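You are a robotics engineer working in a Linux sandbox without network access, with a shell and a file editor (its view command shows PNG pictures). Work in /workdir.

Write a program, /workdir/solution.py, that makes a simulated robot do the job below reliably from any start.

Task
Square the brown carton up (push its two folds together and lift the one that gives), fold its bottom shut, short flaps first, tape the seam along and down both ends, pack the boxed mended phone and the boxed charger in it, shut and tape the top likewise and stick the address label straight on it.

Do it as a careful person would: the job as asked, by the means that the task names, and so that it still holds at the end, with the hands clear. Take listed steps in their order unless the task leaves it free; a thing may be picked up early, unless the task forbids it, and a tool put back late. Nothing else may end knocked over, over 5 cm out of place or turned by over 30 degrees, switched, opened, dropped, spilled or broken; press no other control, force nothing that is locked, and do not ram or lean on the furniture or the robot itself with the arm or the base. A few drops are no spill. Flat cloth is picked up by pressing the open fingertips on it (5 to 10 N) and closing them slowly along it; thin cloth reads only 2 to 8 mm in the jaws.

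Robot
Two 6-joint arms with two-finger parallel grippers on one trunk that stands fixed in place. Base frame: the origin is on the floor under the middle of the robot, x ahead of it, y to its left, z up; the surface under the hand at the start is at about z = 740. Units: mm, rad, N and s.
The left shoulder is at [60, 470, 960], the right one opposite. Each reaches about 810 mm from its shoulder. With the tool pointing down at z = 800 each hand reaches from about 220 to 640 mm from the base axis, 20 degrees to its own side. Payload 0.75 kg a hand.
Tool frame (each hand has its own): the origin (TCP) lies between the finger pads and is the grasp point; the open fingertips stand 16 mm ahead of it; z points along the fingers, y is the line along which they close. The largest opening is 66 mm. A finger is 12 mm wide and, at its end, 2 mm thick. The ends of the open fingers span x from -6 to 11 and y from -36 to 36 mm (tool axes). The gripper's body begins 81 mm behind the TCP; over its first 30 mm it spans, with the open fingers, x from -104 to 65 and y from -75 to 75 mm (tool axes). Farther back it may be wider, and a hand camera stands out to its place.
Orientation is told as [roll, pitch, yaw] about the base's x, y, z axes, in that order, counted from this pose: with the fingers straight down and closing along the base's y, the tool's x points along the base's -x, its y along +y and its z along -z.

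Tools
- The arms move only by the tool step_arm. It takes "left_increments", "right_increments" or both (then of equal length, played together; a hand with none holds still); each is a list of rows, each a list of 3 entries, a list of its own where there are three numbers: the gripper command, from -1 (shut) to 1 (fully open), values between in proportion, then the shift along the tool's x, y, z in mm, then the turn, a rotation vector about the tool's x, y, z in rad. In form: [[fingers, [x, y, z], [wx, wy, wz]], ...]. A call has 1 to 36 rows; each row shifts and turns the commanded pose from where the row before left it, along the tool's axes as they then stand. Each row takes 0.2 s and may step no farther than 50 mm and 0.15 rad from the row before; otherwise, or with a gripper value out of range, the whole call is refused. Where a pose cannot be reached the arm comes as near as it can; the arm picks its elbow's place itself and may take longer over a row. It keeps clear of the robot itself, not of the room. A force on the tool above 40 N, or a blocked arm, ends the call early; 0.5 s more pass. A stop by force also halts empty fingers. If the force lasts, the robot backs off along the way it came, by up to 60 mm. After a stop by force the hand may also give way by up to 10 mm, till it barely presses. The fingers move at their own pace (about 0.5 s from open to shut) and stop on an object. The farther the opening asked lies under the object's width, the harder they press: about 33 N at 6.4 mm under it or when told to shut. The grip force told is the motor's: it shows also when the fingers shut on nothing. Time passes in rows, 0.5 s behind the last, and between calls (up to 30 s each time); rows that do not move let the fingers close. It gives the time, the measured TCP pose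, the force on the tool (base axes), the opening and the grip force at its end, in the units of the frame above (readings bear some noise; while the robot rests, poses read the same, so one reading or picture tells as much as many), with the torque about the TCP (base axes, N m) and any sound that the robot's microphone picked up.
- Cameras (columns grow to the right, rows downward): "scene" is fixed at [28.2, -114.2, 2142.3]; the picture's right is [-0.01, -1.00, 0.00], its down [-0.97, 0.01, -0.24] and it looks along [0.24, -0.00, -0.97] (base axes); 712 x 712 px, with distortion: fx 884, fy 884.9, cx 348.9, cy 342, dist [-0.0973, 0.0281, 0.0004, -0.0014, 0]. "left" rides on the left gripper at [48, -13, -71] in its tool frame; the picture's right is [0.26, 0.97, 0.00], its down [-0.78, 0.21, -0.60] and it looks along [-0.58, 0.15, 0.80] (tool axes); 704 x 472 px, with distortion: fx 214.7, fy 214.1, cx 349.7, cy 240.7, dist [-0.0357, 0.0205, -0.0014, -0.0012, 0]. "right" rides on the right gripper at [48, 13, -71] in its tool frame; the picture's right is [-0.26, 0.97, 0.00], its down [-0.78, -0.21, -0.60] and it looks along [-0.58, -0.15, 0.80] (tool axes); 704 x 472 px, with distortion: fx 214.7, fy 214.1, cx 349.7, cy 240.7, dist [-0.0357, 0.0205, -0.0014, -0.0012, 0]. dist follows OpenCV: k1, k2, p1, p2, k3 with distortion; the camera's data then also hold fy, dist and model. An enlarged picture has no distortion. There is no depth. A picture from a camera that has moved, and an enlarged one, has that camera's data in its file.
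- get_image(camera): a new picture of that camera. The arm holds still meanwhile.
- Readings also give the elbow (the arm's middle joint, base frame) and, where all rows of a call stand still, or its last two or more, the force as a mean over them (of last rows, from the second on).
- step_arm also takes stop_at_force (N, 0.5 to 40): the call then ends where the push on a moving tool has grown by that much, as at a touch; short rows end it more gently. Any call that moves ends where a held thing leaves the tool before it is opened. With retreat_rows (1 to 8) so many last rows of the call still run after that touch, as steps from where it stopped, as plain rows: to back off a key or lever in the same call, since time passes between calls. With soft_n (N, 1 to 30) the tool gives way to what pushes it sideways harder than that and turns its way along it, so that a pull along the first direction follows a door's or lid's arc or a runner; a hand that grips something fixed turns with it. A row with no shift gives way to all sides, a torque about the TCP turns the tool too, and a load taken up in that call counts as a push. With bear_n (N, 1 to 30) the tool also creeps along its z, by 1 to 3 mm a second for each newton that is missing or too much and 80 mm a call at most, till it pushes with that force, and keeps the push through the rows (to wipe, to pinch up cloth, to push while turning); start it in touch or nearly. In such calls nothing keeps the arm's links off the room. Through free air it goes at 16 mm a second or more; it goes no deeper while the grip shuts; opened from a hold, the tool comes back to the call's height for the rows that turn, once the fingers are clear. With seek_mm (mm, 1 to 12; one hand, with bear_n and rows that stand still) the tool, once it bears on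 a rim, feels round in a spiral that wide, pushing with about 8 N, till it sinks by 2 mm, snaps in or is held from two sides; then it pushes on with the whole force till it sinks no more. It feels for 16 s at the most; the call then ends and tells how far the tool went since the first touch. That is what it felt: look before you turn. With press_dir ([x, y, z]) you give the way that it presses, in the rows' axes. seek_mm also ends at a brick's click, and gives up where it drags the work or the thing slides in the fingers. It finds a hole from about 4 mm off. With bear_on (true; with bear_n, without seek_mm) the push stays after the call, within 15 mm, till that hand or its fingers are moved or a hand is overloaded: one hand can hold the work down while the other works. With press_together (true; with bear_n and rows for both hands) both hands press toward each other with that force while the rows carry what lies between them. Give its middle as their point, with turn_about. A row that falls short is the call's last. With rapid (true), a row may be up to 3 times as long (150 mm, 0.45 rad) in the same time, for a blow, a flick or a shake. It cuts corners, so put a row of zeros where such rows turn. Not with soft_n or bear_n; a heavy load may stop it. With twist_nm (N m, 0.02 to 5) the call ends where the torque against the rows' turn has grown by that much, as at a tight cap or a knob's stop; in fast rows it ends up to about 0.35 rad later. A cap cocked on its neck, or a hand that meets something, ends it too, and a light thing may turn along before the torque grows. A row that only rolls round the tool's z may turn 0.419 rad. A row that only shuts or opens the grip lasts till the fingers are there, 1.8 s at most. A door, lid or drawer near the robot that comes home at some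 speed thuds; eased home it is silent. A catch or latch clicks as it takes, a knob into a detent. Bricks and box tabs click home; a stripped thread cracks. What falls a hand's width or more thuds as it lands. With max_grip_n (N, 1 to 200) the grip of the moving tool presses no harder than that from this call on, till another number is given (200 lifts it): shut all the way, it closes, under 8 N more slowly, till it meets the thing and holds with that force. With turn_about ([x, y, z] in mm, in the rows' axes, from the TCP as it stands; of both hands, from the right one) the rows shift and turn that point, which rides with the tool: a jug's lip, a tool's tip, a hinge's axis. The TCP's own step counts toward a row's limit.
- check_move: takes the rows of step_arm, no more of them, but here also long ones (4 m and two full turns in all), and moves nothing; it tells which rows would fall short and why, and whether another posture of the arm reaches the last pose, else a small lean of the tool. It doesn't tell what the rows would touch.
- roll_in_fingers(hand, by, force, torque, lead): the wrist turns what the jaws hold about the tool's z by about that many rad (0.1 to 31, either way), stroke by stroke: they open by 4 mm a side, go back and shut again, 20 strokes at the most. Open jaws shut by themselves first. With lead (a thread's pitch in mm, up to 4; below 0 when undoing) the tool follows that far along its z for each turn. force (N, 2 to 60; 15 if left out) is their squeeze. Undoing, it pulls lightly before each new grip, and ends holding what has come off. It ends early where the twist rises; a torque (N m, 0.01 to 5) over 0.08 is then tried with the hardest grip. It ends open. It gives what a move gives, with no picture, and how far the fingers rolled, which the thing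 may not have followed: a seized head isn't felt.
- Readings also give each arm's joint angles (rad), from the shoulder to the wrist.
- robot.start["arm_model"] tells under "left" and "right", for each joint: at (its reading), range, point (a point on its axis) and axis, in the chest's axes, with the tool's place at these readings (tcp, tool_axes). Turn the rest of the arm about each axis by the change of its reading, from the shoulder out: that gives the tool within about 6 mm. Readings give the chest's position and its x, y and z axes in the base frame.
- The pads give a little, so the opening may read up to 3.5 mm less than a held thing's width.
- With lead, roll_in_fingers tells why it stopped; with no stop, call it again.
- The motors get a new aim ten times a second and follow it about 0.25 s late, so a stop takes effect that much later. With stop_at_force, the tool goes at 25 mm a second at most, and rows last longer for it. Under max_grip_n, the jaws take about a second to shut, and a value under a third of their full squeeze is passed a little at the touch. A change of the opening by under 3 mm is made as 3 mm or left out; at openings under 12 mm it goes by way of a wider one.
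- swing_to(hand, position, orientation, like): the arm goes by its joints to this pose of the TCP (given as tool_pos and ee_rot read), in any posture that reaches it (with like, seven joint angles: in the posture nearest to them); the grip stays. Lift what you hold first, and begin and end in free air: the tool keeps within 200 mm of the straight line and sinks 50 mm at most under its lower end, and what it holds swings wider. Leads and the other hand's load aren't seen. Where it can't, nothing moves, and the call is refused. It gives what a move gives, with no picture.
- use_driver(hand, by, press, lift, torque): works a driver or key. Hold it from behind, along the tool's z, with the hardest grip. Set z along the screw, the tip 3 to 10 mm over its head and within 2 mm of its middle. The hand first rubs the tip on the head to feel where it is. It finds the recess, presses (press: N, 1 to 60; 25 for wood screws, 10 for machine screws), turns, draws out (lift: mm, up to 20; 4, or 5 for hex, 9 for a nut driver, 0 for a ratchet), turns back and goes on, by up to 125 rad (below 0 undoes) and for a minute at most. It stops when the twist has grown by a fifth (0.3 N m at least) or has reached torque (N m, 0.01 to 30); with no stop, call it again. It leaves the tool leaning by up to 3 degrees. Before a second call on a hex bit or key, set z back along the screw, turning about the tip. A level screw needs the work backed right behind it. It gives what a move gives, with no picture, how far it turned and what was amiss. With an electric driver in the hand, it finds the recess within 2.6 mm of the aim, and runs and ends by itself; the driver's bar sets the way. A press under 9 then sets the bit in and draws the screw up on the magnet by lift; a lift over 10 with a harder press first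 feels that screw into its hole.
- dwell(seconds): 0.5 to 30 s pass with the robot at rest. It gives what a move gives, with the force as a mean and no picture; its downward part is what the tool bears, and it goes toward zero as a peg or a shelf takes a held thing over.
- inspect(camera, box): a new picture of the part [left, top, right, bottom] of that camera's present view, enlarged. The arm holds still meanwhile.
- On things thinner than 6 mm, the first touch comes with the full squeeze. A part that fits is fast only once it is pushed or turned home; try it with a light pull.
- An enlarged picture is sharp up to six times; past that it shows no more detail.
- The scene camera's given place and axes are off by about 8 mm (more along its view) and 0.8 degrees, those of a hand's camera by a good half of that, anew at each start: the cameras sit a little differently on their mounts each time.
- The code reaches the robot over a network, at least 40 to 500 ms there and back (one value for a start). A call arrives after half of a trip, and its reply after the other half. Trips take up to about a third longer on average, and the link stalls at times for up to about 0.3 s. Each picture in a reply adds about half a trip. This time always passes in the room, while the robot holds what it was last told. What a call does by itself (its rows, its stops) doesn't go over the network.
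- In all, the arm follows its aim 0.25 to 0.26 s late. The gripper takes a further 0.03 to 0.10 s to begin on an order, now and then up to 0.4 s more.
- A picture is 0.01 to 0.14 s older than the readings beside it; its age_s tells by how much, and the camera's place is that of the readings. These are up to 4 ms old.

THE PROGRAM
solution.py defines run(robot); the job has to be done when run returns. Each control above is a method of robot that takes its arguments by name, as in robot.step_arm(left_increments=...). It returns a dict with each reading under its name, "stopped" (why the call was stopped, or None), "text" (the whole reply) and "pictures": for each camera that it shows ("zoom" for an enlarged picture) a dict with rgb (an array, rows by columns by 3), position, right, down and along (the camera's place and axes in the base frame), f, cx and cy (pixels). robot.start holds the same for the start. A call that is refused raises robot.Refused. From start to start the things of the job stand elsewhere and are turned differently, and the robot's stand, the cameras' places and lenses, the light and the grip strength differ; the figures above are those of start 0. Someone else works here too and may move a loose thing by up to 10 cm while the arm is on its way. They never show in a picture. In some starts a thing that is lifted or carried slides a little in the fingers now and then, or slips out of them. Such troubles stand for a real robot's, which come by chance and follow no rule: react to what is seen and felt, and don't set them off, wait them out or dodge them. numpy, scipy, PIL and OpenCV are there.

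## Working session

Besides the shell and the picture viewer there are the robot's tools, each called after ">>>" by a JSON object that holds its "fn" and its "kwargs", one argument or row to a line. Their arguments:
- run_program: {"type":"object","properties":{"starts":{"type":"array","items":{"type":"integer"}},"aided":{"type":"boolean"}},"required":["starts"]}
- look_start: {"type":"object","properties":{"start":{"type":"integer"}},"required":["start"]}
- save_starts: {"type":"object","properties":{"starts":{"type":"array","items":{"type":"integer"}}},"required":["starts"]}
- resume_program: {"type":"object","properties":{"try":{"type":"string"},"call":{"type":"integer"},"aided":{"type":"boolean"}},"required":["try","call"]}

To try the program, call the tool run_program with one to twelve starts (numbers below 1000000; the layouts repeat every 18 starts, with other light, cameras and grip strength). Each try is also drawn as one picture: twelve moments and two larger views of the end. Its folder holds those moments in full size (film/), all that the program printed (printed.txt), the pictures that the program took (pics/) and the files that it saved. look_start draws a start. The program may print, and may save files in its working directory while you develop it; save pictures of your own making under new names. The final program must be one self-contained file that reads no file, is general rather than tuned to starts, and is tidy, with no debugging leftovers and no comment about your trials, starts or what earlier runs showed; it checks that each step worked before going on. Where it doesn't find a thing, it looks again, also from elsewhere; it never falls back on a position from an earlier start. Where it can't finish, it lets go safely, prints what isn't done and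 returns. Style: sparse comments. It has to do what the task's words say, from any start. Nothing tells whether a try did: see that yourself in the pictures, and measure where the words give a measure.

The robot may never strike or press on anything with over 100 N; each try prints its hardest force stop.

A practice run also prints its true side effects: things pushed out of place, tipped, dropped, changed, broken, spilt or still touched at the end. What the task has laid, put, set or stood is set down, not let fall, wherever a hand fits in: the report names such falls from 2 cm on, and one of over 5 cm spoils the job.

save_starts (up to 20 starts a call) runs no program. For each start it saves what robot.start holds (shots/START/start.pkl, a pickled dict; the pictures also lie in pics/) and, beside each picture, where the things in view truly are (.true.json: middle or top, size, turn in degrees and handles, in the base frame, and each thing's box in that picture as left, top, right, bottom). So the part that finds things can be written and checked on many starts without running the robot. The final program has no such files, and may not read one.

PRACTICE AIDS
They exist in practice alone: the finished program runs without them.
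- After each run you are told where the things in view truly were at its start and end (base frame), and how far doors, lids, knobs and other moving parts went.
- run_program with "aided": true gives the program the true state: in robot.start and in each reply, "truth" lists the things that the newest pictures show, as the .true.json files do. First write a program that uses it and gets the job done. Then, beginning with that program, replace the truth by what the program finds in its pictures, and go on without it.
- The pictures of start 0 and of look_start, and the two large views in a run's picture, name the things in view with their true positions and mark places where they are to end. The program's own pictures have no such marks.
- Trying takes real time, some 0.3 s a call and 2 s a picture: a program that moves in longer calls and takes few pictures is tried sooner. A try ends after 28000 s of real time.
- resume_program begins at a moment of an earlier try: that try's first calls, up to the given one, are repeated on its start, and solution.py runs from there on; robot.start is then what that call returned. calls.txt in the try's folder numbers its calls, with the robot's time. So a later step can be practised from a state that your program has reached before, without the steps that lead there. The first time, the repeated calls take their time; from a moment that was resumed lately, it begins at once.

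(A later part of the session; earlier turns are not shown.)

```bash
cd /workdir && cat src/g_job.py
```

```text
# --------------------------------------------------------------------- job

TRIES = 4


class Job:
    """The steps. Each one looks first and checks last, so that it can be tried again."""

    def __init__(self, robot):
        self.rig = Rig(robot)
        self.left, self.right = self.rig.arm.values()
        self.sight = Sight(self.rig)
        self.gun_home = self.held_gun = self.held_item = self.grasp = None

    def steps(self):
        return [('find the things', self.survey), ('make room', self.make_room), ('square the carton up', self.square_up),
                ('stand it bottom up', self.stand_up), ('fold the short bottom flaps', self.fold_shorts),
                ('turn it for taping', lambda: self.swivel('right', 0, self.spots.bottom, 90)),
                ('fold the long bottom flaps', self.fold_longs), ('tape the bottom', self.tape),
                ('turn it over', self.turn_over), ('spread the top flaps', self.spread),
                ('turn it for packing', lambda: self.swivel('left', 1, self.spots.pack.facing(90), 90)),
                ('pack the charger', lambda: self.pack('charger', 38, 12, 6)), ('pack the phone', lambda: self.pack('phone', -18, 2, 0)),
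                ('fold the short top flaps', self.fold_shorts),
                ('turn it for taping', lambda: self.swivel('left', 1, self.spots.top, -90)),
                ('fold the long top flaps', self.fold_longs), ('tape the top', self.tape), ('stick the label on', self.label)]

    def attempt(self, step):
        for tries_left in range(TRIES)[::-1]:
            try:
                return step()
            except Failed as reason:
                print('Trying again:' if tries_left else 'Giving up:', reason)
                self.withdraw()
                if not tries_left:
                    raise

    def withdraw(self):
        """Backs off, puts down what is held and parks the arms."""
        for side, arm in self.rig.arm.items():
            if np.allclose(arm.q_aim, PARK[side]):
                continue
            with suppress(Failed):
                if arm.load is not None and arm.gap < 10:
                    self.dropped(side)
                if arm.load is None and arm.gap > 2 and arm.aim.grip == -1:
                    self.rig.fingers(side, min(1.0, (arm.gap + 25) / 33 - 1))
                self.rig.go(side, moved(arm.aim, -arm.aim.R[:, 2] * 30 * (arm.load is None) + Z * 10), moved(arm.aim, Z * 80), step=12)
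        for _ in range(2):
            with suppress(Failed):
                if self.held_gun:
                    self.return_gun()
                if self.held_item:
                    self.set_down(self.places[self.held_item[0]])
                return self.rig.park()

    def dropped(self, side):
        self.rig.arm[side].empty()
        if side == 'right':
            self.held_gun = None
        else:
            self.held_item = None

    def note(self, carton):
        self.carton, self.rig.hull = carton, carton.hull()
        return carton

    def look(self, **expected):
        """The carton as it is seen with both arms out of the way."""
        self.note(self.carton._replace(**expected))
        self.rig.park()
        return self.note(self.sight.carton(self.carton))

    def confirm(self, carton):
        if not self.sight.still_there(carton):
            raise Failed('the carton has been moved')

    def survey(self):
        layout = self.sight.survey()
        self.planner = Planner(self.rig, layout)
        self.spots, self.places = self.planner.arrange()
        self.rig.boxes = self.planner.boxes
        self.rig.boxes.update(layout.items)
        self.note(layout.flat)

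    # ------------------------------------------------------------ the items

    def find(self, name):
        self.rig.park()
        self.rig.boxes[name] = self.sight.item(name, self.rig.boxes[name])
        return self.rig.boxes[name]

    def pick(self, name):
        rig, item = self.rig, self.find(name)
        self.grasp = self.planner.grasp(name, item, rig.hull, ALL_GRASPS)[0]
        at, held = item_grasp(item, *self.grasp)
        rig.enter('left', [moved(at, Z * 70), at])
        if not self.sight.item_still_there(name, item):
            raise Failed(f'the {name} has been moved')
        rig.go('left', at, step=12)
        if abs(rig.fingers('left', -1.0, 25) - 2 * item.half[1]) > 6:
            raise Failed(f'the {name} was not gripped')
        self.hold(name, held)
        rig.go('left', moved(self.left.aim, Z * 30), step=10)
        self.check_grip(name)

    def hold(self, name, held):
        self.held_item = name, held
        self.left.load = box_balls(held, self.rig.boxes[name].half)

    def check_grip(self, name):
        if self.left.gap < 20:
            self.dropped('left')
            raise Failed(f'the {name} slipped out')

    def set_down(self, place):
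        rig, (name, held) = self.rig, self.held_item
        item = rig.boxes.pop(name)
        try:
            way_round = self.planner.grasp(name, place, rig.hull, [(k, self.grasp[1], 0) for k in (0, 180)])[0][0]
            axes = turn(Z, azimuth(place.R[:, 0]) + way_round)
            centre = vec(*place.centre[:2], TABLE + item.half[2])
            rig.enter('left', [held_pose(centre + Z * height, axes, held) for height in (35, 0)])
            self.check_grip(name)
            held = self.sight.held_item(name, held, item.half)
            rig.go('left', held_pose(centre + Z * 15, axes, held), held_pose(centre, axes, held), step=8)
            item = Box(centre, axes, item.half)
        finally:
            rig.boxes[name] = item
        rig.fingers('left', 1.0)
        self.dropped('left')
        rig.go('left', moved(self.left.aim, Z * 70))

    def clear_away(self):
        """Sets aside the items that lie where the work is done."""
        for name in ('phone', 'charger'):
            item, place = self.find(name), self.places[name]
            if norm(item.centre - place.centre) < 15:
                continue
            if any(gaps_to([self.rig.boxes[other]], outline(place, 10))[0] < 15 for other in ITEMS if other != name):
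                place = self.places[name] = self.planner.parking(name, item, self.spots.pack)
            if place is not item:
                self.pick(name)
                self.set_down(place)
                if norm(self.find(name).centre - place.centre) > 15:
                    raise Failed(f'the {name} is not where it was put')

    def pack(self, name, along, fall, tilt):
        rig = self.rig
        carton = self.look().facing(-90)
        if name in rig.boxes:
            self.pick(name)
            if self.grasp[1] > 12:
                self.set_down(self.places[name])
                raise Failed(f'the {name} had to be fetched nearer first')
            half, held = rig.boxes[name].half, self.held_item[1]

            def pose(along, height, tilt=0, grip=None):
                axes = turn(carton.v, -tilt) @ turn(Z, carton.az + 90)
                return held_pose(vec(*carton.at(along)[:2], FLOOR + half[2] + height), axes, held, grip)

            rig.enter('left', [pose(-18, 190), pose(along, fall, tilt)])
            self.check_grip(name)
            held = self.sight.held_item(name, held, half)
            self.hold(name, held)
            rig.go('left', pose(-18, 185), pose(-18, 120), step=12)
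            self.check_grip(name)
            held = self.sight.held_item(name, held, half)
            rig.go('left', pose(-18, 112), pose(-18, fall + 12), pose(along, fall, tilt), step=10)
            rig.fingers('left', 0.85)
            self.dropped('left')
            del rig.boxes[name]
            rig.go('left', pose(along, fall + 25, tilt), pose(-18, 150), pose(-18, 185), step=12)
        if not self.sight.inside(name, self.look()):
            raise Failed(f'the {name} is not in the carton')

    # ----------------------------------------------------------- the carton

    def make_room(self):
        self.clear_away()
        goal = self.spots.flat
        for _ in range(3):
            flat = self.look()
            if flat.off(goal) < 12:
                return
            grasp = self.planner.drag_grasp(flat, goal)[0]
            way = [drag_poses(flat.towards(goal, t), grasp, 0, 7) for t in np.linspace(0, 1, 4)]
            self.rig.enter_both([drag_poses(flat, grasp, 50)] + way)
            self.confirm(flat)
            self.rig.both(drag_poses(flat, grasp, 8), way[0], step=15)
            self.rig.both(*way, step=10)
            self.rig.both(drag_poses(goal, grasp), drag_poses(goal, grasp, 50), step=15)
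            self.note(goal)
        if self.look().off(goal) > 25:
            raise Failed('the flat carton would not slide')

    def feel_heights(self, poses):
        """Rests both hands on known levels, and puts the arms' heights right by them."""
        rig = self.rig
        for _ in range(3):
            rig.both([moved(pose, Z * 25) for pose in poses], [moved(pose, Z * 8) for pose in poses])
            rig.both([Pose(pose.p - Z * 5, pose.R, pose.grip, -Z * 3) for pose in poses], step=3)
            errors = [(pose.p - arm.p + (pose.R - arm.R) @ vec(0, -33 * (pose.grip > 0), TIP))[2]
                      for pose, arm in zip(poses, rig.arm.values())]
            rig.both([moved(pose, Z * 20) for pose in poses])
            for arm, error in zip(rig.arm.values(), errors):
                arm.shift = arm.shift + Z * error
            if max(errors) < 3:
                return
        raise Failed('the table is not where it was expected')

    def raise_walls(self, flat):
        rig, mount = self.rig, self.planner.fold_mount(flat)[0]
        rest = [k for k in RAISING if k[0] > flat.angle + 2]

        def poses(*k):
            return fold_poses(flat, *k, mount)

        left, right = apart = poses(flat.angle, -20, 28, 12)
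        rig.enter_both([(moved(left, Z * 70), moved(right, Z * 60)), apart] + [poses(*k) for k in rest[::3]])
        self.confirm(flat)
        if flat.angle < 4:
            self.feel_heights((left, moved(right, Z * 2.4 - flat.u * 185)))
        rig.both((moved(left, Z * 20), moved(right, Z * 20)))
        rig.both(apart, poses(flat.angle, -4, 28, 12), step=6)
        squeeze = np.interp(flat.angle, *np.transpose(RAISING)[:2])
        rig.both(poses(flat.angle, squeeze, 28, 12), step=4)
        rig.both(*[poses(*k) for k in rest], step=8)
        rig.go('right', *[top_pose(flat, 88, *k, 1.0) for k in ((3, 0), (7, 5), (8, 12))], step=4, twist=0.04)
        rig.go('left', moved(self.left.aim, Z * 10 - flat.u * 10), moved(self.left.aim, Z * 100 - flat.u * 60),
               moved(self.left.aim, Z * 170 - flat.u * 140))
        rig.go('right', top_pose(flat, 100, 10, 12, 1.0), step=6)
        rig.go('right', *[top_pose(flat, 100, 10, 12, grip) for grip in np.linspace(0.8, -0.6, 8)], step=2)
        rig.go('right', top_pose(flat, 100, 10, 0), top_pose(flat, 100, 10), twist=0.05)

    def lean_walls(self, flat, start, end):
        """Bends the walls past square and holds them there, since the folds spring back."""
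        rig = self.rig
        rig.go('right', *[top_pose(flat, angle, 8) for angle in np.linspace(start, end, 10)], step=8)
        rig.dwell(25)
        rig.go('right', *[top_pose(flat, angle, 3) for angle in np.linspace(end, 100, 6)], step=8)
        rig.go('right', top_pose(flat, 92, 0), top_pose(flat, 88, -15), step=5)
        rig.go('right', moved(self.right.aim, Z * 60))

    def square_up(self):
        flat = self.look()
        if flat.angle < 80:
            self.raise_walls(flat)
            self.lean_walls(flat, 100, 131)
        if not 84 < self.look(angle=90).angle < 100:
            raise Failed('the carton is not square')

    def carry(self, carton, way):
        rig = self.rig
        rig.enter_both(way)
        self.confirm(carton)
        rig.both(*way[1:3], step=20)
        rig.both(way[3], step=5)
        rig.both(*way[4:-3], step=15, twist=0.08)
        rig.both(*way[-3:-1], step=5)
        rig.both(way[-1], step=12)

    def stand_up(self):
        tube = self.look()
        if isinstance(tube, Lying):
            self.carry(tube, next(standing_way(tube, self.spots.stood)))
            self.note(self.spots.stood)
        if not isinstance(self.look(), Standing):
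            raise Failed('the carton does not stand')

    def fold_shorts(self):
        rig, carton = self.rig, self.look().facing(-90)
        rig.enter_both([short_poses(carton, 0, 60, 35), short_poses(carton, 90), short_poses(carton, 170)])
        self.confirm(carton)
        rig.both(short_poses(carton, 0, 40, 15))
        rig.both(*[short_poses(carton, angle) for angle in np.linspace(0, 175, 17)], step=12)
        rig.dwell(25)
        rig.both(*[short_poses(carton, angle) for angle in np.linspace(175, 70, 8)], short_poses(carton, 30, 120, 20), step=20)
        if min(self.look(shorts=(93, 93)).shorts) < 84:
            raise Failed('a short flap has sprung back')

    def swivel(self, side, flap, goal, by):
        rig = self.rig
        carton = self.note(self.look().facing(goal.az - by / 2))
        if carton.off(goal) > 15:
            mount = self.planner.swivel_mount(side, carton, goal, flap)[0]

            def pose(t, height, grip=-1.0, along=0):
                return swivel_pose(carton, goal, flap, mount, t, height, grip, along)[0]

            way = [pose(t, 1) for t in np.linspace(0, 1, 8)]
            rig.enter(side, [pose(0, 60, 0.0)] + way)
            self.confirm(carton)
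            rig.go(side, pose(0, 0, 0.0))
            if rig.fingers(side, -1.0, 20 if 'phone' in rig.boxes else 200) < 1:
                raise Failed('the flap was not gripped')
            rig.go(side, *way, step=12, twist=0.08)
            if side == 'right':  # the drag skews the untaped walls: go through their play and halfway back
                rig.go(side, pose(1, 1, along=16), step=4)
                rig.go(side, pose(1, 1, along=9), step=2)
            rig.fingers(side, 0.0)
            rig.go(side, moved(rig.arm[side].aim, -rig.arm[side].aim.R[:, 2] * 60))
            if self.look(x=goal.x, y=goal.y, az=goal.az).off(goal) > 20:
                raise Failed('the carton did not follow the hand')

    def fold_longs(self):
        rig, carton = self.rig, self.look().facing(0)
        start = min(carton.longs)
        rig.enter_both([long_poses(carton, start, 55, 45), long_poses(carton, start), long_poses(carton, 90)])
        self.confirm(carton)
        rig.both(long_poses(carton, start, 46, 15))
        rig.both(*[long_poses(carton, angle) for angle in np.linspace(start, 100, 11)], step=8)
        rig.dwell(20)
        rig.both(*[long_poses(carton, angle) for angle in (80, 60, 40)], long_poses(carton, 30, 90, 40), step=15)
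        if min(self.look(longs=(53, 53)).longs) < 40:
            raise Failed('a long flap did not fold')

    def turn_over(self):
        carton, spots = self.note(self.look().facing(0)), self.spots
        if carton.level == RIM_ON_FLAPS:
            if carton.off(spots.taped) > 25:
                self.carry(carton, next(shifting_way(carton, spots.taped)))
                self.note(spots.taped)
                carton = self.look()
            self.carry(carton, next(flipping_way(carton, spots.flipped)))
            self.note(spots.flipped)
        if self.look().level != RIM_UPRIGHT:
            raise Failed('the carton is not upright')

    def spread(self):
        rig, carton = self.rig, self.look().facing(0)
        way = [splay_poses(carton, *k) for k in SPLAYING]
        rig.enter_both(way)
        self.confirm(carton)
        rig.both(*way[1:3], step=12)
        rig.both(*way[3:7], step=8)
        rig.both(*way[7:], step=12)
        if max(self.look(longs=SPLAYED).longs) > -8:
            raise Failed('a long flap did not stay open')

    # ------------------------------------------------------------- the tape

    def take_gun(self):
        rig = self.rig
        gun = self.sight.gun(rig.boxes['roll'].centre)
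        rig.boxes.update(gun_boxes(gun))
        way = lift_way(gun)
        rig.enter('right', [moved(way[0], Z * 80)._replace(grip=1.0)] + way)
        if not self.sight.gun_still_there(gun):
            raise Failed('the tape gun has been moved')
        rig.go('right', moved(way[0], Z * 25), way[0], step=15)
        if abs(rig.fingers('right', -1.0) - 22) > 5:
            raise Failed('the tape gun was not gripped')
        self.gun_home, self.held_gun, self.right.load = self.gun_home or gun, SQUARE_HOLD, gun_balls()
        rig.go('right', *way[1:7], step=12)
        rig.go('right', *way[7:], step=15)
        self.right.weight = GUN_WEIGHT
        self.measure_gun()

    def measure_gun(self):
        if self.right.gap < 10:
            self.dropped('right')
            raise Failed('the tape gun slipped out')
        held = self.held_gun = self.sight.held_gun(self.held_gun)
        self.right.point, self.right.load = held.p + held.R @ ROLLER, gun_balls(held)

    def return_gun(self):
        rig = self.rig
        rig.park('left')
        rig.boxes.update(gun_boxes(self.gun_home))
        rig.enter('right', lift_way(self.gun_home, self.held_gun)[::-1])
        self.measure_gun()
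        way = lift_way(self.gun_home, self.held_gun)[::-1]
        rig.go('right', *way[:4], step=15)
        self.right.weight = 2.5
        rig.go('right', *way[4:], step=12)
        self.measure_gun()
        rig.go('right', lift_way(self.gun_home, self.held_gun)[0], step=5, twist=0.05)
        rig.fingers('right', 1.0)
        self.dropped('right')
        rig.go('right', moved(self.right.aim, Z * 90))

    def roll(self, *keys, push=ZERO, **options):
        self.rig.go('right', *[self.roller_pose(key, push) for key in keys], **options)

    def roller_pose(self, key, push):
        """Where the forearm would reach its stop, the gun is turned a little off the seam."""
        for yaw in range(9):
            pose = roller_pose(self.carton, self.held_gun, *key, push=push, yaw=yaw)
            if joint_margin(self.right.inverse(pose, self.right.q_aim)) > 0.04:
                break
        return pose

    def tape_wall(self, end, keys):
        """Rolls along an end wall. The gun gives in the fingers, so the hand wrings it until it presses hard enough."""
        press = -self.carton.u * end * 5
        self.roll((end * 134, *keys[0]), step=10)
        self.measure_gun()
        self.roll((end * 134, *keys[0]), (end * 126, *keys[0]), step=5)
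        self.rig.hears('rip')
        for wring in -end * np.arange(0, 28, 3):
            self.roll((end * 124, *keys[0], wring), push=press)
            if -end * self.right.torque @ self.carton.v > 0.92:
                break
        self.roll(*[(end * 124, *key, wring) for key in keys[1:]], push=press, step=4)
        if not self.rig.hears('rip'):
            raise Failed('no tape was laid on the end wall')
        return wring

    def tape_seam(self):
        rig, carton, up = self.rig, self.carton, 15.0
        self.roll((128, -7, 0), (128, 26, 0), (106, 26, 0), step=6, twist=0.07)
        self.measure_gun()
        for along in (106, 106, 82, 58, 34, 34, 10, -14, -38, -62, -86, -106):
            self.roll((along, up, np.interp(along, (-108, -10, 30, 106), (22, 12, 3, 0))), push=-Z * 7.5, step=6)
            up = np.clip(up + 0.8 * self.right.lag()[2], 0, 24)
            if along == 34 and self.left.aim.push[2] > -19:
                rig.go('left', hold_pose(carton, 25), hold_pose(carton, 20, aside=True), hold_pose(carton, 0, 20, True), step=10)
        self.roll((-108, up + 3, 22), (-122, up + 3, 45), (-133, 3, 62), step=5, twist=0.07)

    def cut_tape(self, wring):
        self.rig.hears('snap')
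        for tilt in (50, 46, 42, 38, 34, 30):
            self.roll((-124 - 0.4 * max(0, 40 - tilt), -49, tilt, wring), push=self.carton.u * 4)
            if self.rig.hears('snap'):
                break
        self.roll((-128, -49, tilt, wring / 2), (-142, -40, 40, wring / 2), (-150, 40, 40), step=10)
        self.measure_gun()

    def tape(self):
        rig, carton = self.rig, self.note(self.look().facing(0))
        self.take_gun()
        rig.enter('left', [hold_pose(carton, 58), hold_pose(carton), hold_pose(carton, aside=True)])
        self.confirm(carton)
        rig.go('left', hold_pose(carton, 40), hold_pose(carton, 0, 17), step=8)
        self.note(carton._replace(longs=SHUT))
        rig.enter('right', [roller_pose(carton, self.held_gun, *k) for k in [(148, -25, 0)] + TAPING])
        self.measure_gun()
        self.tape_wall(1, [(-51, 0), (-7, 0)])
        self.tape_seam()
        self.cut_tape(self.tape_wall(-1, [(-16, 63), (-30, 61), (-48, 56)]))
        rig.go('left', hold_pose(carton, 40, aside=True), step=10)
        self.return_gun()
        if not self.sight.taped(self.look()):
            raise Failed('the tape does not cover the seam')

    # ------------------------------------------------------------ the label

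    def take_label(self, skew):
        rig = self.rig
        label = self.sight.label(rig.boxes['feeder'])
        rig.boxes['feeder'] = feeder_box(label)

        def pose(*k):
            return label_pose(label.p, label.R[:, 0], skew, *k)

        rig.enter('left', [pose(-30, 50, 30, 0.0), pose(-15, 0, 15), pose(15, 0, 15), pose(-20, 70, 15)])
        if not self.sight.label_still_there(label):
            raise Failed('the label has been moved')
        rig.go('left', pose(-25, 10, 18), pose(-15, 0, 15), step=15)
        rig.go('left', pose(15, -0.5, 15), step=8)
        rig.fingers('left', -1.0, 20)
        rig.go('left', pose(12, 10, 15), pose(0, 30, 15), step=4)
        rig.go('left', pose(-20, 70, 15), step=8)
        rig.go('left', pose(-20, 120, 15))

    def label(self):
        rig, carton = self.rig, self.note(self.look().facing(0))
        skew = self.planner.label_skew(carton)[0]
        self.take_label(skew)

        def pose(depth, height, grip=None):
            return label_pose(carton.at(0, LABEL_ASIDE, CARD), carton.u, skew, depth, height, 24, grip)

        def dab(along):
            rig.go('right', dab_pose(carton, along, LABEL_ASIDE, 20), dab_pose(carton, along, LABEL_ASIDE, 4))
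            rig.go('right', dab_pose(carton, along, LABEL_ASIDE, 0, 8), step=3)

        rig.enter('left', [pose(15, 80), pose(15, 5)])
        self.confirm(carton)
        self.sight.held_label(self.left.aim)
        rig.go('left', pose(15, 45), pose(15, 5), step=6)
        rig.enter('right', [dab_pose(carton, along, LABEL_ASIDE, 50) for along in (40, -40)])
        dab(40)
        rig.go('left', pose(15, 8, -0.6))
        rig.dwell(1)
        rig.go('left', pose(-20, 16), step=5)
        rig.go('left', pose(-60, 70))
        for along in (0, -40):
            rig.go('right', moved(self.right.aim, Z * 20))
            dab(along)
        rig.go('right', moved(self.right.aim, Z * 60))
        if not self.sight.labelled(self.look()):
            raise Failed('the label is not on straight')


def run(robot):
    job = Job(robot)
    steps = job.steps()
    for k, (_, step) in enumerate(steps):
        try:
            job.attempt(step)
        except Failed:
            print('Not done:', '; '.join(what for what, _ in steps[k:]))
            return
    print('The carton is packed, taped and labelled.')
```

```bash
cd /workdir && cat src/a_base.py
```

```text
"""Erect, tape, pack and label the brown carton. Units: mm, N, degrees (joints: rad)."""
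from collections import namedtuple
from contextlib import suppress
from copy import copy
from itertools import product

import cv2
import numpy as np
from scipy.spatial.transform import Rotation


class Failed(Exception):
    """A step did not work."""


class Refused(Failed):
    """The robot did not begin a move."""


# ---------------------------------------------------------------- geometry

X, Y, Z = np.eye(3)
ZERO = np.zeros(3)
TABLE = 740.0
TIP = 16.0

Pose = namedtuple('Pose', 'p R grip push', defaults=(None, ZERO))
Box = namedtuple('Box', 'centre R half')


def vec(*a):
    return np.array(a, float)


def norm(v):
    return np.linalg.norm(v, axis=-1)


def unit(v):
    return v / norm(v)[..., None]


def cos_sin(deg):
    return np.cos(np.radians(deg)), np.sin(np.radians(deg))


def heading(deg):
    return vec(*cos_sin(deg), 0)


def azimuth(v):
    return np.degrees(np.arctan2(v[1], v[0]))


def wrap(a, period=360):
    return (a + period / 2) % period - period / 2


def across(v):
    return vec(-v[1], v[0], 0)


def from_rotvec(w):
    return cv2.Rodrigues(np.array(w, float))[0]


def rotvec(R):
    return Rotation.from_matrix(R).as_rotvec()


def turn(axis, deg):
    return from_rotvec(axis * np.radians(deg))


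def lean(towards, deg):
    c, s = cos_sin(deg)
    return towards * s - Z * c


def hand(along, closing, mount):
    """Tool axes from the fingers' direction, their closing line and the side of the mount."""
    z = unit(along)
    y = unit(closing - z * (closing @ z))
    x = vec(y[1] * z[2] - y[2] * z[1], y[2] * z[0] - y[0] * z[2], y[0] * z[1] - y[1] * z[0])
    sign = 1 if x @ mount < 0 else -1
    return np.array([x * sign, y * sign, z]).T


def tip(point, R, grip=None, push=ZERO):
    return Pose(point - R[:, 2] * TIP, R, grip, push)


def moved(pose, shift):
    return Pose(pose.p + shift, pose.R, pose.grip)


def flat_box(x, y, az, length, width, top):
    return Box(vec(x, y, (TABLE + top) / 2), turn(Z, az), vec(length, width, top - TABLE) / 2)


def gaps_to(boxes, balls):
    """Least distance of balls (..., n, 4) to each box."""
    out = []
    for box in boxes:
        d = np.abs((balls[..., :3] - box.centre) @ box.R) - box.half
        out.append((norm(np.maximum(d, 0)) + np.minimum(d.max(-1), 0) - balls[..., 3]).min(-1))
    return np.stack(out, -1)


# -------------------------------------------------------------- kinematics

SIDES = ('left', 'right')
SHOULDER = {'left': vec(60, 470, 960), 'right': vec(60, -470, 960)}
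JOINTS = [0, 1, 3, 4, 5, 6]
JOINT_SIGN = {'left': vec(-1, 1, 1, -1, 1, -1), 'right': np.ones(6)}
LOW = vec(-3.054, -1.815, 0.36, -3.054, -1.832, -3.054)
HIGH = vec(3.054, 1.221, 3.106, 3.054, 2.199, 3.054)
UPPER_ARM, FOREARM, HAND = vec(59.55, 0, 300), 300.0, 199.8
DOWN = np.diag([-1.0, 1, -1])


def spin(axis, angle):
    i, j = (axis + 1) % 3, (axis + 2) % 3
    R = np.zeros(np.shape(angle) + (3, 3))
    R[..., axis, axis] = 1
    R[..., i, i] = R[..., j, j] = np.cos(angle)
    R[..., j, i] = np.sin(angle)
    R[..., i, j] = -R[..., j, i]
    return R


def chain(side, q):
    """Tool place and axes, elbow, wrist and joint axes."""
    frames = [spin(2, q[..., 0])]
    for k, axis in enumerate((1, 1, 2, 1, 2), 1):
        frames.append(frames[-1] @ spin(axis, q[..., k]))
    elbow = SHOULDER[side] + frames[1] @ UPPER_ARM
    wrist = elbow + frames[2][..., 2] * FOREARM
    axes = [R[..., k] for R, k in zip(frames, (2, 1, 1, 2, 1, 2))]
    return wrist + axes[5] * HAND, frames[5], elbow, wrist, axes


def forward(side, q):
    return chain(side, q)[:2]


def inverse(side, p, R):
    """Joint angles for both wrist postures; out of reach, the elbow is stretched."""
    w = p - R[..., 2] * HAND - SHOULDER[side]
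    upper, offset = norm(UPPER_ARM), np.arctan2(UPPER_ARM[0], UPPER_ARM[2])
    bend = np.arccos(np.clip((norm(w) ** 2 - upper ** 2 - FOREARM ** 2) / (2 * upper * FOREARM), -1, 1))
    q0 = np.arctan2(w[..., 1], w[..., 0])
    q1 = (np.arctan2(norm(w[..., :2]), w[..., 2]) - offset
          - np.arctan2(FOREARM * np.sin(bend), upper + FOREARM * np.cos(bend)))
    M = np.swapaxes(spin(2, q0) @ spin(1, q1 + bend + offset), -1, -2) @ R
    q = np.stack([q0, q1, bend + offset, np.arctan2(M[..., 1, 2], M[..., 0, 2]),
                  np.arccos(np.clip(M[..., 2, 2], -1, 1)), np.arctan2(M[..., 2, 1], -M[..., 2, 0])], -1)
    return np.array([q, wrap(q * vec(1, 1, 1, 1, -1, 1) + vec(0, 0, 0, 1, 0, 1) * np.pi, 2 * np.pi)])


def nearest(postures, near):
    postures = near + wrap(postures - near, 2 * np.pi)
    return postures[np.abs(postures - near).sum(1).argmin()]


def joint_margin(q):
    return np.minimum(np.minimum(q - LOW, HIGH - q).min(-1), np.abs(q[..., 4]) + 0.1)


def joint_torques(side, q, weight=0.0, push=ZERO, point=ZERO):
    """Torques from the links' own weight, and from a load and a push at a point of the tool."""
    p, R, elbow, wrist, axes = chain(side, q)
    axes = np.array(axes)
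    pivots = np.array([SHOULDER[side]] * 2 + [elbow] + [wrist] * 3)

    def torque(place, force):
        return (np.cross(place - pivots, force) * axes).sum(1) / 1000

    links = ((7.85, (SHOULDER[side] + elbow) / 2, 2), (8.83, (elbow + wrist) / 2, 3), (8.83, wrist + R[:, 2] * 90, 6))
    own = sum(torque(place, -Z * n) * (np.arange(6) < carriers) for n, place, carriers in links)
    return own, torque(p + R @ point * 0.38, -Z * weight) + torque(p + R @ point, -push)


def sag(side, q, *load):
    """Where the soft joints come to rest off their aim, after falling and after rising."""
    own, extra = joint_torques(side, q, *load)
    return (vec(36, 154, 50, 60, 70, 50) + own * vec(0, 35, 28, 120, 65, 0) + extra * vec(40, 75, 50, 90, 100, 100)) / 1e4, \
        (-vec(34, 85, 133, 40, 50, 50) + own * vec(0, 15, 30, 110, 60, 0) + extra * vec(40, 20, 30, 120, 100, 100)) / 1e4


def hand_balls(gap):
    fingers = [(0, s * (gap / 2 + y), z, r) for s in (-1, 1)
               for y, z, r in ((1, 10, 7), (5, -5, 12), (9, -25, 19), (13, -50, 27))]
    rail = [(0, y, -88, 24) for y in (-58, -30, 0, 30, 58)]
    rest = [(42, 0, -84, 30), (-87, 0, -116, 38), (-45, 0, -120, 32)] + [(0, 0, z, 42) for z in (-125, -160, -200)]
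    return np.array(fingers + rail + rest, float)


class Arm:
    """One arm: its calibration, its readings and what it was last told."""

    def __init__(self, side):
        self.side = side
        self.offsets, self.shift = np.zeros(6), ZERO
        self.rising = np.full(6, 0.5)
        self.empty()

    def empty(self):
        self.weight, self.point, self.load = 0.0, Z * TIP, None

    def read(self, reply):
        def value(name):
            return np.array(reply[f'{self.side}_{name}'], float)

        self.told = value('tool_pos'), Rotation.from_euler('xyz', value('ee_rot')).as_matrix() @ DOWN
        self.q = nearest(inverse(self.side, *self.told), value('joint angles')[JOINTS] * JOINT_SIGN[self.side])
        self.p, self.R = self.forward(self.q)
        self.force, self.torque, self.gap = value('contact_force'), value('ft_torque'), float(value('finger_gap'))

    def forward(self, q):
        p, R = forward(self.side, q + self.offsets)
        return p + self.shift, R

    def inverse(self, pose, near):
        return nearest(inverse(self.side, pose.p - self.shift, pose.R) - self.offsets, near)

    def along(self, way):
        """Joint angles along a way, for both wrist postures."""
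        q = inverse(self.side, np.array([w.p for w in way]) - self.shift, np.array([w.R for w in way]))
        return np.unwrap(q - self.offsets, axis=1)

    def balls(self, q, grip=None, load=None):
        p, R, elbow, wrist, _ = chain(self.side, q + self.offsets)
        own = hand_balls(33 * ((self.aim.grip if grip is None else grip) + 1))
        if load is not None:
            own = np.vstack([hand_balls(45), load])
        t = np.linspace(0, 0.86, 7)[:, None]
        elbow, wrist = elbow[..., None, :], wrist[..., None, :]
        centres = np.concatenate([own[:, :3] @ np.swapaxes(R, -1, -2) + p[..., None, :], elbow + (wrist - elbow) * t,
                                  elbow + (SHOULDER[self.side] - elbow) * t[1:5]], -2) + self.shift
        radii = np.r_[own[:, 3], [38] * 7, [45] * 4]
        return np.concatenate([centres, np.broadcast_to(radii[:, None], centres.shape[:-1] + (1,))], -1)

    def strain(self, q):
        """The torque on the shoulder, which gives way at about 12.5 N m."""
        p, R, elbow, wrist, axes = chain(self.side, q)
        places = zip((3.92, 8.34, 4.41, 8.83, self.weight), (SHOULDER[self.side], elbow, wrist, wrist + R[..., 2] * 90, p))
        return (np.cross(sum(n * (place - SHOULDER[self.side]) for n, place in places), -Z) * axes[1]).sum(-1) / 1000

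    def lag(self):
        """How far the working point is from where it was sent."""
        return self.p + self.R @ self.point - self.aim.p - self.aim.R @ self.point


# ------------------------------------------------------------------ motion

PARK = {'left': vec(0.55, -0.8, 2.0, 0, 1.5, 0), 'right': vec(-0.55, -0.8, 2.0, 0, 1.5, 0)}
LEVER = vec(550, 500, 400, 150, 220, 110)
PLATFORM = Box(vec(-200, 0, 783), np.eye(3), vec(377, 700, 50))
TABLE_TOP = Box(vec(500, 0, TABLE - 100), np.eye(3), vec(900, 1500, 100))


class Rig:
    """Moves the arms, making up for the give in their joints and keeping them off known things."""

    def __init__(self, robot):
        self.robot = robot
        self.arm = {side: Arm(side) for side in SIDES}
        self.boxes, self.hull = {'platform': PLATFORM}, TABLE_TOP
        self.heard = ''
        self.read(robot.start)
        for arm in self.arm.values():
            arm.command, arm.aim, arm.q_aim = arm.told, Pose(arm.p, arm.R, 1.0), arm.q

    def read(self, reply):
        if 'left_tool_pos' in reply:
            for arm in self.arm.values():
                arm.read(reply)
        self.heard += f" {reply.get('heard') or ''}"
        return reply

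    def call(self, name, **arguments):
        try:
            return self.read(getattr(self.robot, name)(**arguments))
        except self.robot.Refused as refusal:
            raise Refused(f'{name} was refused: {refusal}')

    def hears(self, sound):
        """Whether the sound was heard since the last time of asking."""
        heard, self.heard = self.heard, ''
        return sound in heard

    def dwell(self, seconds):
        self.call('dwell', seconds=seconds)

    def fingers(self, side, grip, force=200):
        arm = self.arm[side]
        arm.aim = arm.aim._replace(grip=grip)
        self.call('step_arm', max_grip_n=force, **{side + '_increments': [[grip, [0, 0, 0], [0, 0, 0]]]})
        return arm.gap

    def swing(self, side, q):
        arm = self.arm[side]
        p, R = forward(side, q)
        like = np.zeros(7)
        like[JOINTS] = q * JOINT_SIGN[side]
        reply = self.call('swing_to', hand=side, position=p.tolist(), like=like.tolist(),
                          orientation=Rotation.from_matrix(R @ DOWN).as_euler('xyz').tolist())
        arm.rising = np.clip(0.5 + (q - arm.q_aim) / 0.002, 0, 1)
        arm.command, arm.aim, arm.q_aim = (p, R), Pose(*arm.forward(q), arm.aim.grip), q
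        self.check(reply, [side])

    def check(self, reply, sides):
        if reply['stopped']:
            for side in sides:
                arm = self.arm[side]
                arm.command, arm.aim, arm.q_aim = None, Pose(arm.p, arm.R, arm.aim.grip), arm.q
            raise Failed(reply['stopped'])

    def rows(self, side, path):
        """For each pose of a path: the row to send, and the arm's state after it."""
        arm = self.arm[side]
        q, rising, (p, R) = arm.q_aim, arm.rising, arm.command
        out = []
        for pose in path:
            before, q = q, arm.inverse(pose, q)
            if (q < LOW - vec(0, 0, 0.1, 0, 0, 0)).any() or (q > HIGH).any() or np.abs(q - before).max() > 0.4:
                raise Failed(f'the {side} arm cannot reach {pose.p.round()}')
            rising = np.clip(rising + (q - before) / 0.002, 0, 1)
            after_fall, after_rise = sag(side, q, arm.weight, pose.push, arm.point)
            p_next, R_next = forward(side, q - after_fall - (after_rise - after_fall) * rising)
            shift, twist = R.T @ (p_next - p), rotvec(R.T @ R_next)
            shift, twist = shift * 49.9 / max(49.9, norm(shift)), twist * 0.1499 / max(0.1499, norm(twist))
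            p, R = p + R @ shift, R @ from_rotvec(twist)
            out.append(([float(pose.grip), shift.tolist(), twist.tolist()], ((p, R), pose, q, rising)))
        return out

    def play(self, paths, **options):
        for side in paths:
            if self.arm[side].command is None:
                self.swing(side, self.arm[side].q)
        rows = {side: self.rows(side, path) for side, path in paths.items()}
        size = 4 if any(self.arm[side].weight > 3 for side in paths) else 36
        for i in range(0, min(map(len, rows.values())), size):
            parts = {side: rows[side][i:i + size] for side in rows}
            reply = self.call('step_arm', **{side + '_increments': [row for row, _ in part]
                                             for side, part in parts.items()}, **options)
            self.check(reply, paths)
            for side, part in parts.items():
                arm = self.arm[side]
                arm.command, arm.aim, arm.q_aim, arm.rising = part[-1][1]

    def follow(self, ways, step=30, twist=0.11, **options):
        """Straight moves through each hand's poses; the hands keep in time with each other."""
        paths = {side: [self.arm[side].aim] for side in ways}
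        joints = {side: self.arm[side].q_aim for side in ways}
        for goals in zip(*ways.values()):
            legs = {side: (paths[side][-1], goal) for side, goal in zip(ways, goals)}
            count = max(max(norm(b.p - a.p) / step, norm(rotvec(a.R.T @ b.R)) / twist, norm(b.push - a.push) / 4, 1)
                        for a, b in legs.values())
            for _ in range(4):
                parts = {side: between(a, b, int(np.ceil(count))) for side, (a, b) in legs.items()}
                angles = {side: [joints[side]] for side in ways}
                for side, part in parts.items():
                    for pose in part:
                        angles[side].append(self.arm[side].inverse(pose, angles[side][-1]))
                jump = max(np.abs(np.diff(q, axis=0)).max() for q in angles.values())
                if jump < 0.2:
                    break
                count = np.ceil(count) * min(jump / 0.17, 2)
            for side in ways:
                paths[side] += parts[side]
                joints[side] = angles[side][-1]
        self.play({side: path[1:] for side, path in paths.items()}, **options)

    def go(self, side, *way, **options):
        self.follow({side: way}, **options)

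    def both(self, *pairs, **options):
        self.follow(dict(zip(SIDES, zip(*pairs))), **options)

    def glide(self, goals):
        """Moves in a straight line of the joint angles."""
        for count in range(2, 200):
            t = np.linspace(0, 1, count + 1)[:, None]
            lines = {side: self.arm[side].q_aim * (1 - t) + q * t for side, q in goals.items()}
            poses = {side: self.arm[side].forward(q) for side, q in lines.items()}
            if (all(np.abs(q[1] - q[0]).max() < 0.14 for q in lines.values()) and
                    all(norm(np.diff(p, axis=0)).max() < 38 and norm(rotvec(R[1:] @ R[:-1].transpose(0, 2, 1))).max() < 0.12
                        for p, R in poses.values())):
                break
        self.play({side: [Pose(p, R, self.arm[side].aim.grip) for p, R in zip(*poses[side])][1:] for side in goals})

    def clearance(self, side):
        arm, other = self.arm[side], self.arm[SIDES[side == 'left']]
        obstacle = other.balls(other.q_aim, load=other.load)
        boxes = [TABLE_TOP, self.hull, *self.boxes.values()]

        def gaps(q):
            balls = arm.balls(q, load=arm.load)
            apart = norm(balls[..., None, :3] - obstacle[:, :3]) - balls[..., None, 3] - obstacle[:, 3]
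            return np.concatenate([gaps_to(boxes, balls), np.stack([apart.min((-1, -2)), 100 * (12 - arm.strain(q))], -1)], -1)
        return gaps

    def route(self, side, goal, margin):
        """Joint angles to pass on a free way to the goal, if there is one."""
        arm, gaps = self.arm[side], self.clearance(side)
        start = arm.q_aim
        ends = [(q, gaps(q) - 3) for q in (start, goal)]

        def free(a, b):
            q = np.linspace(a, b, int(norm((b - a) * LEVER) / 14) + 2)
            need = np.min([gap + margin / 200 * norm((q - end) * LEVER)[:, None] for end, gap in ends], 0)
            need = np.minimum(need, margin)
            return all((gaps(q[k::4]) >= need[k::4]).all() for k in range(min(4, len(q))))

        def shortened(way):
            k = next(k for k in range(len(way) - 1, 0, -1) if k == 1 or free(way[0], way[k]))
            return [way[k]] + (shortened(way[k:]) if k < len(way) - 1 else [])

        for rise in (0, 40, 90, 140):
            poses = between(*[Pose(*arm.forward(q)) for q in (start, goal)], 4)
            way = [arm.inverse(moved(pose, Z * rise), start + (goal - start) * t)
                   for pose, t in zip([Pose(*arm.forward(start))] + poses, np.linspace(0, 1, 5))]
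            way = [start] + way * (rise > 0) + [goal]
            if (not rise or joint_margin(np.array(way[1:-1])).min() > 0.05) and all(map(free, way, way[1:])):
                return shortened(way)
        random = np.random.default_rng(0)
        trees, found = ([[start]], [[goal]]), []
        for i in range(900):
            k = i % 2
            branch = trees[k][random.integers(len(trees[k]))]
            if random.random() < 0.5:
                p, R = arm.forward(branch[-1])
                p = p + random.normal(0, 50, 3) + Z * random.uniform(0, 130) - R[:, 2] * random.uniform(0, 90)
                q = arm.inverse(Pose(p, R), branch[-1])
            else:
                q = branch[-1] + ((goal, start)[k] - branch[-1]) * random.random() + random.normal(0, 130, 6) / LEVER
            if joint_margin(q) < 0.05 or abs(q[4]) < 0.3 or not free(branch[-1], q):
                continue
            trees[k].append(branch + [q])
            other = min(trees[1 - k], key=lambda b: norm((b[-1] - q) * LEVER))
            if free(q, other[-1]):
                found.append((branch + [q] + other[::-1])[::1 - 2 * k])
            if len(found) > 2 or found and i > 200:
                break
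        return found and shortened(min(found, key=lambda w: norm(np.diff(w, axis=0) * LEVER).sum()))

    def travel(self, side, goal):
        arm = self.arm[side]
        if arm.command is not None and np.abs(goal - arm.q_aim).max() < 1e-3:
            return
        way = self.route(side, goal, 30) or self.route(side, goal, 15) or self.route(side, goal, 4)
        if not way:
            raise Failed(f'no free way for the {side} arm')
        for q in way:
            a = arm.q_aim
            if a[4] * q[4] < 0:  # rows cannot take the wrist through its stretched pose
                before, after = np.clip(sorted((vec(-0.25, 0.25) - a[4]) / (q[4] - a[4])), 0, 1)
                if before > 0:
                    self.glide({side: a + (q - a) * before})
                self.swing(side, a + (q - a) * after)
            self.glide({side: q})
        with suppress(Refused):  # brings the robot's own aim back in line with ours
            self.swing(side, goal)

    def enter(self, side, way):
        """Goes to a way's first pose, in a posture from which all of the way is in reach."""
        arm = self.arm[side]
        q = max(arm.along(way), key=lambda q: min(joint_margin(q).min(), 0.25) - 0.01 * np.abs(q[0] - arm.q_aim).sum())
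        if joint_margin(q).min() < -0.05:
            raise Failed(f'the {side} arm cannot reach')
        if way[0].grip is not None and way[0].grip != arm.aim.grip and arm.load is None:
            self.fingers(side, way[0].grip)
        self.travel(side, q[0])

    def enter_both(self, pairs):
        for side, way in zip(SIDES, zip(*pairs)):
            self.enter(side, way)

    def park(self, *sides):
        for side in sides or SIDES:
            self.travel(side, PARK[side])


def between(a, b, count):
    twist = rotvec(a.R.T @ b.R)
    return [Pose(a.p + (b.p - a.p) * t, a.R @ from_rotvec(twist * t), a.grip if b.grip is None else b.grip,
                 a.push + (b.push - a.push) * t) for t in np.arange(1, count + 1) / count]
```

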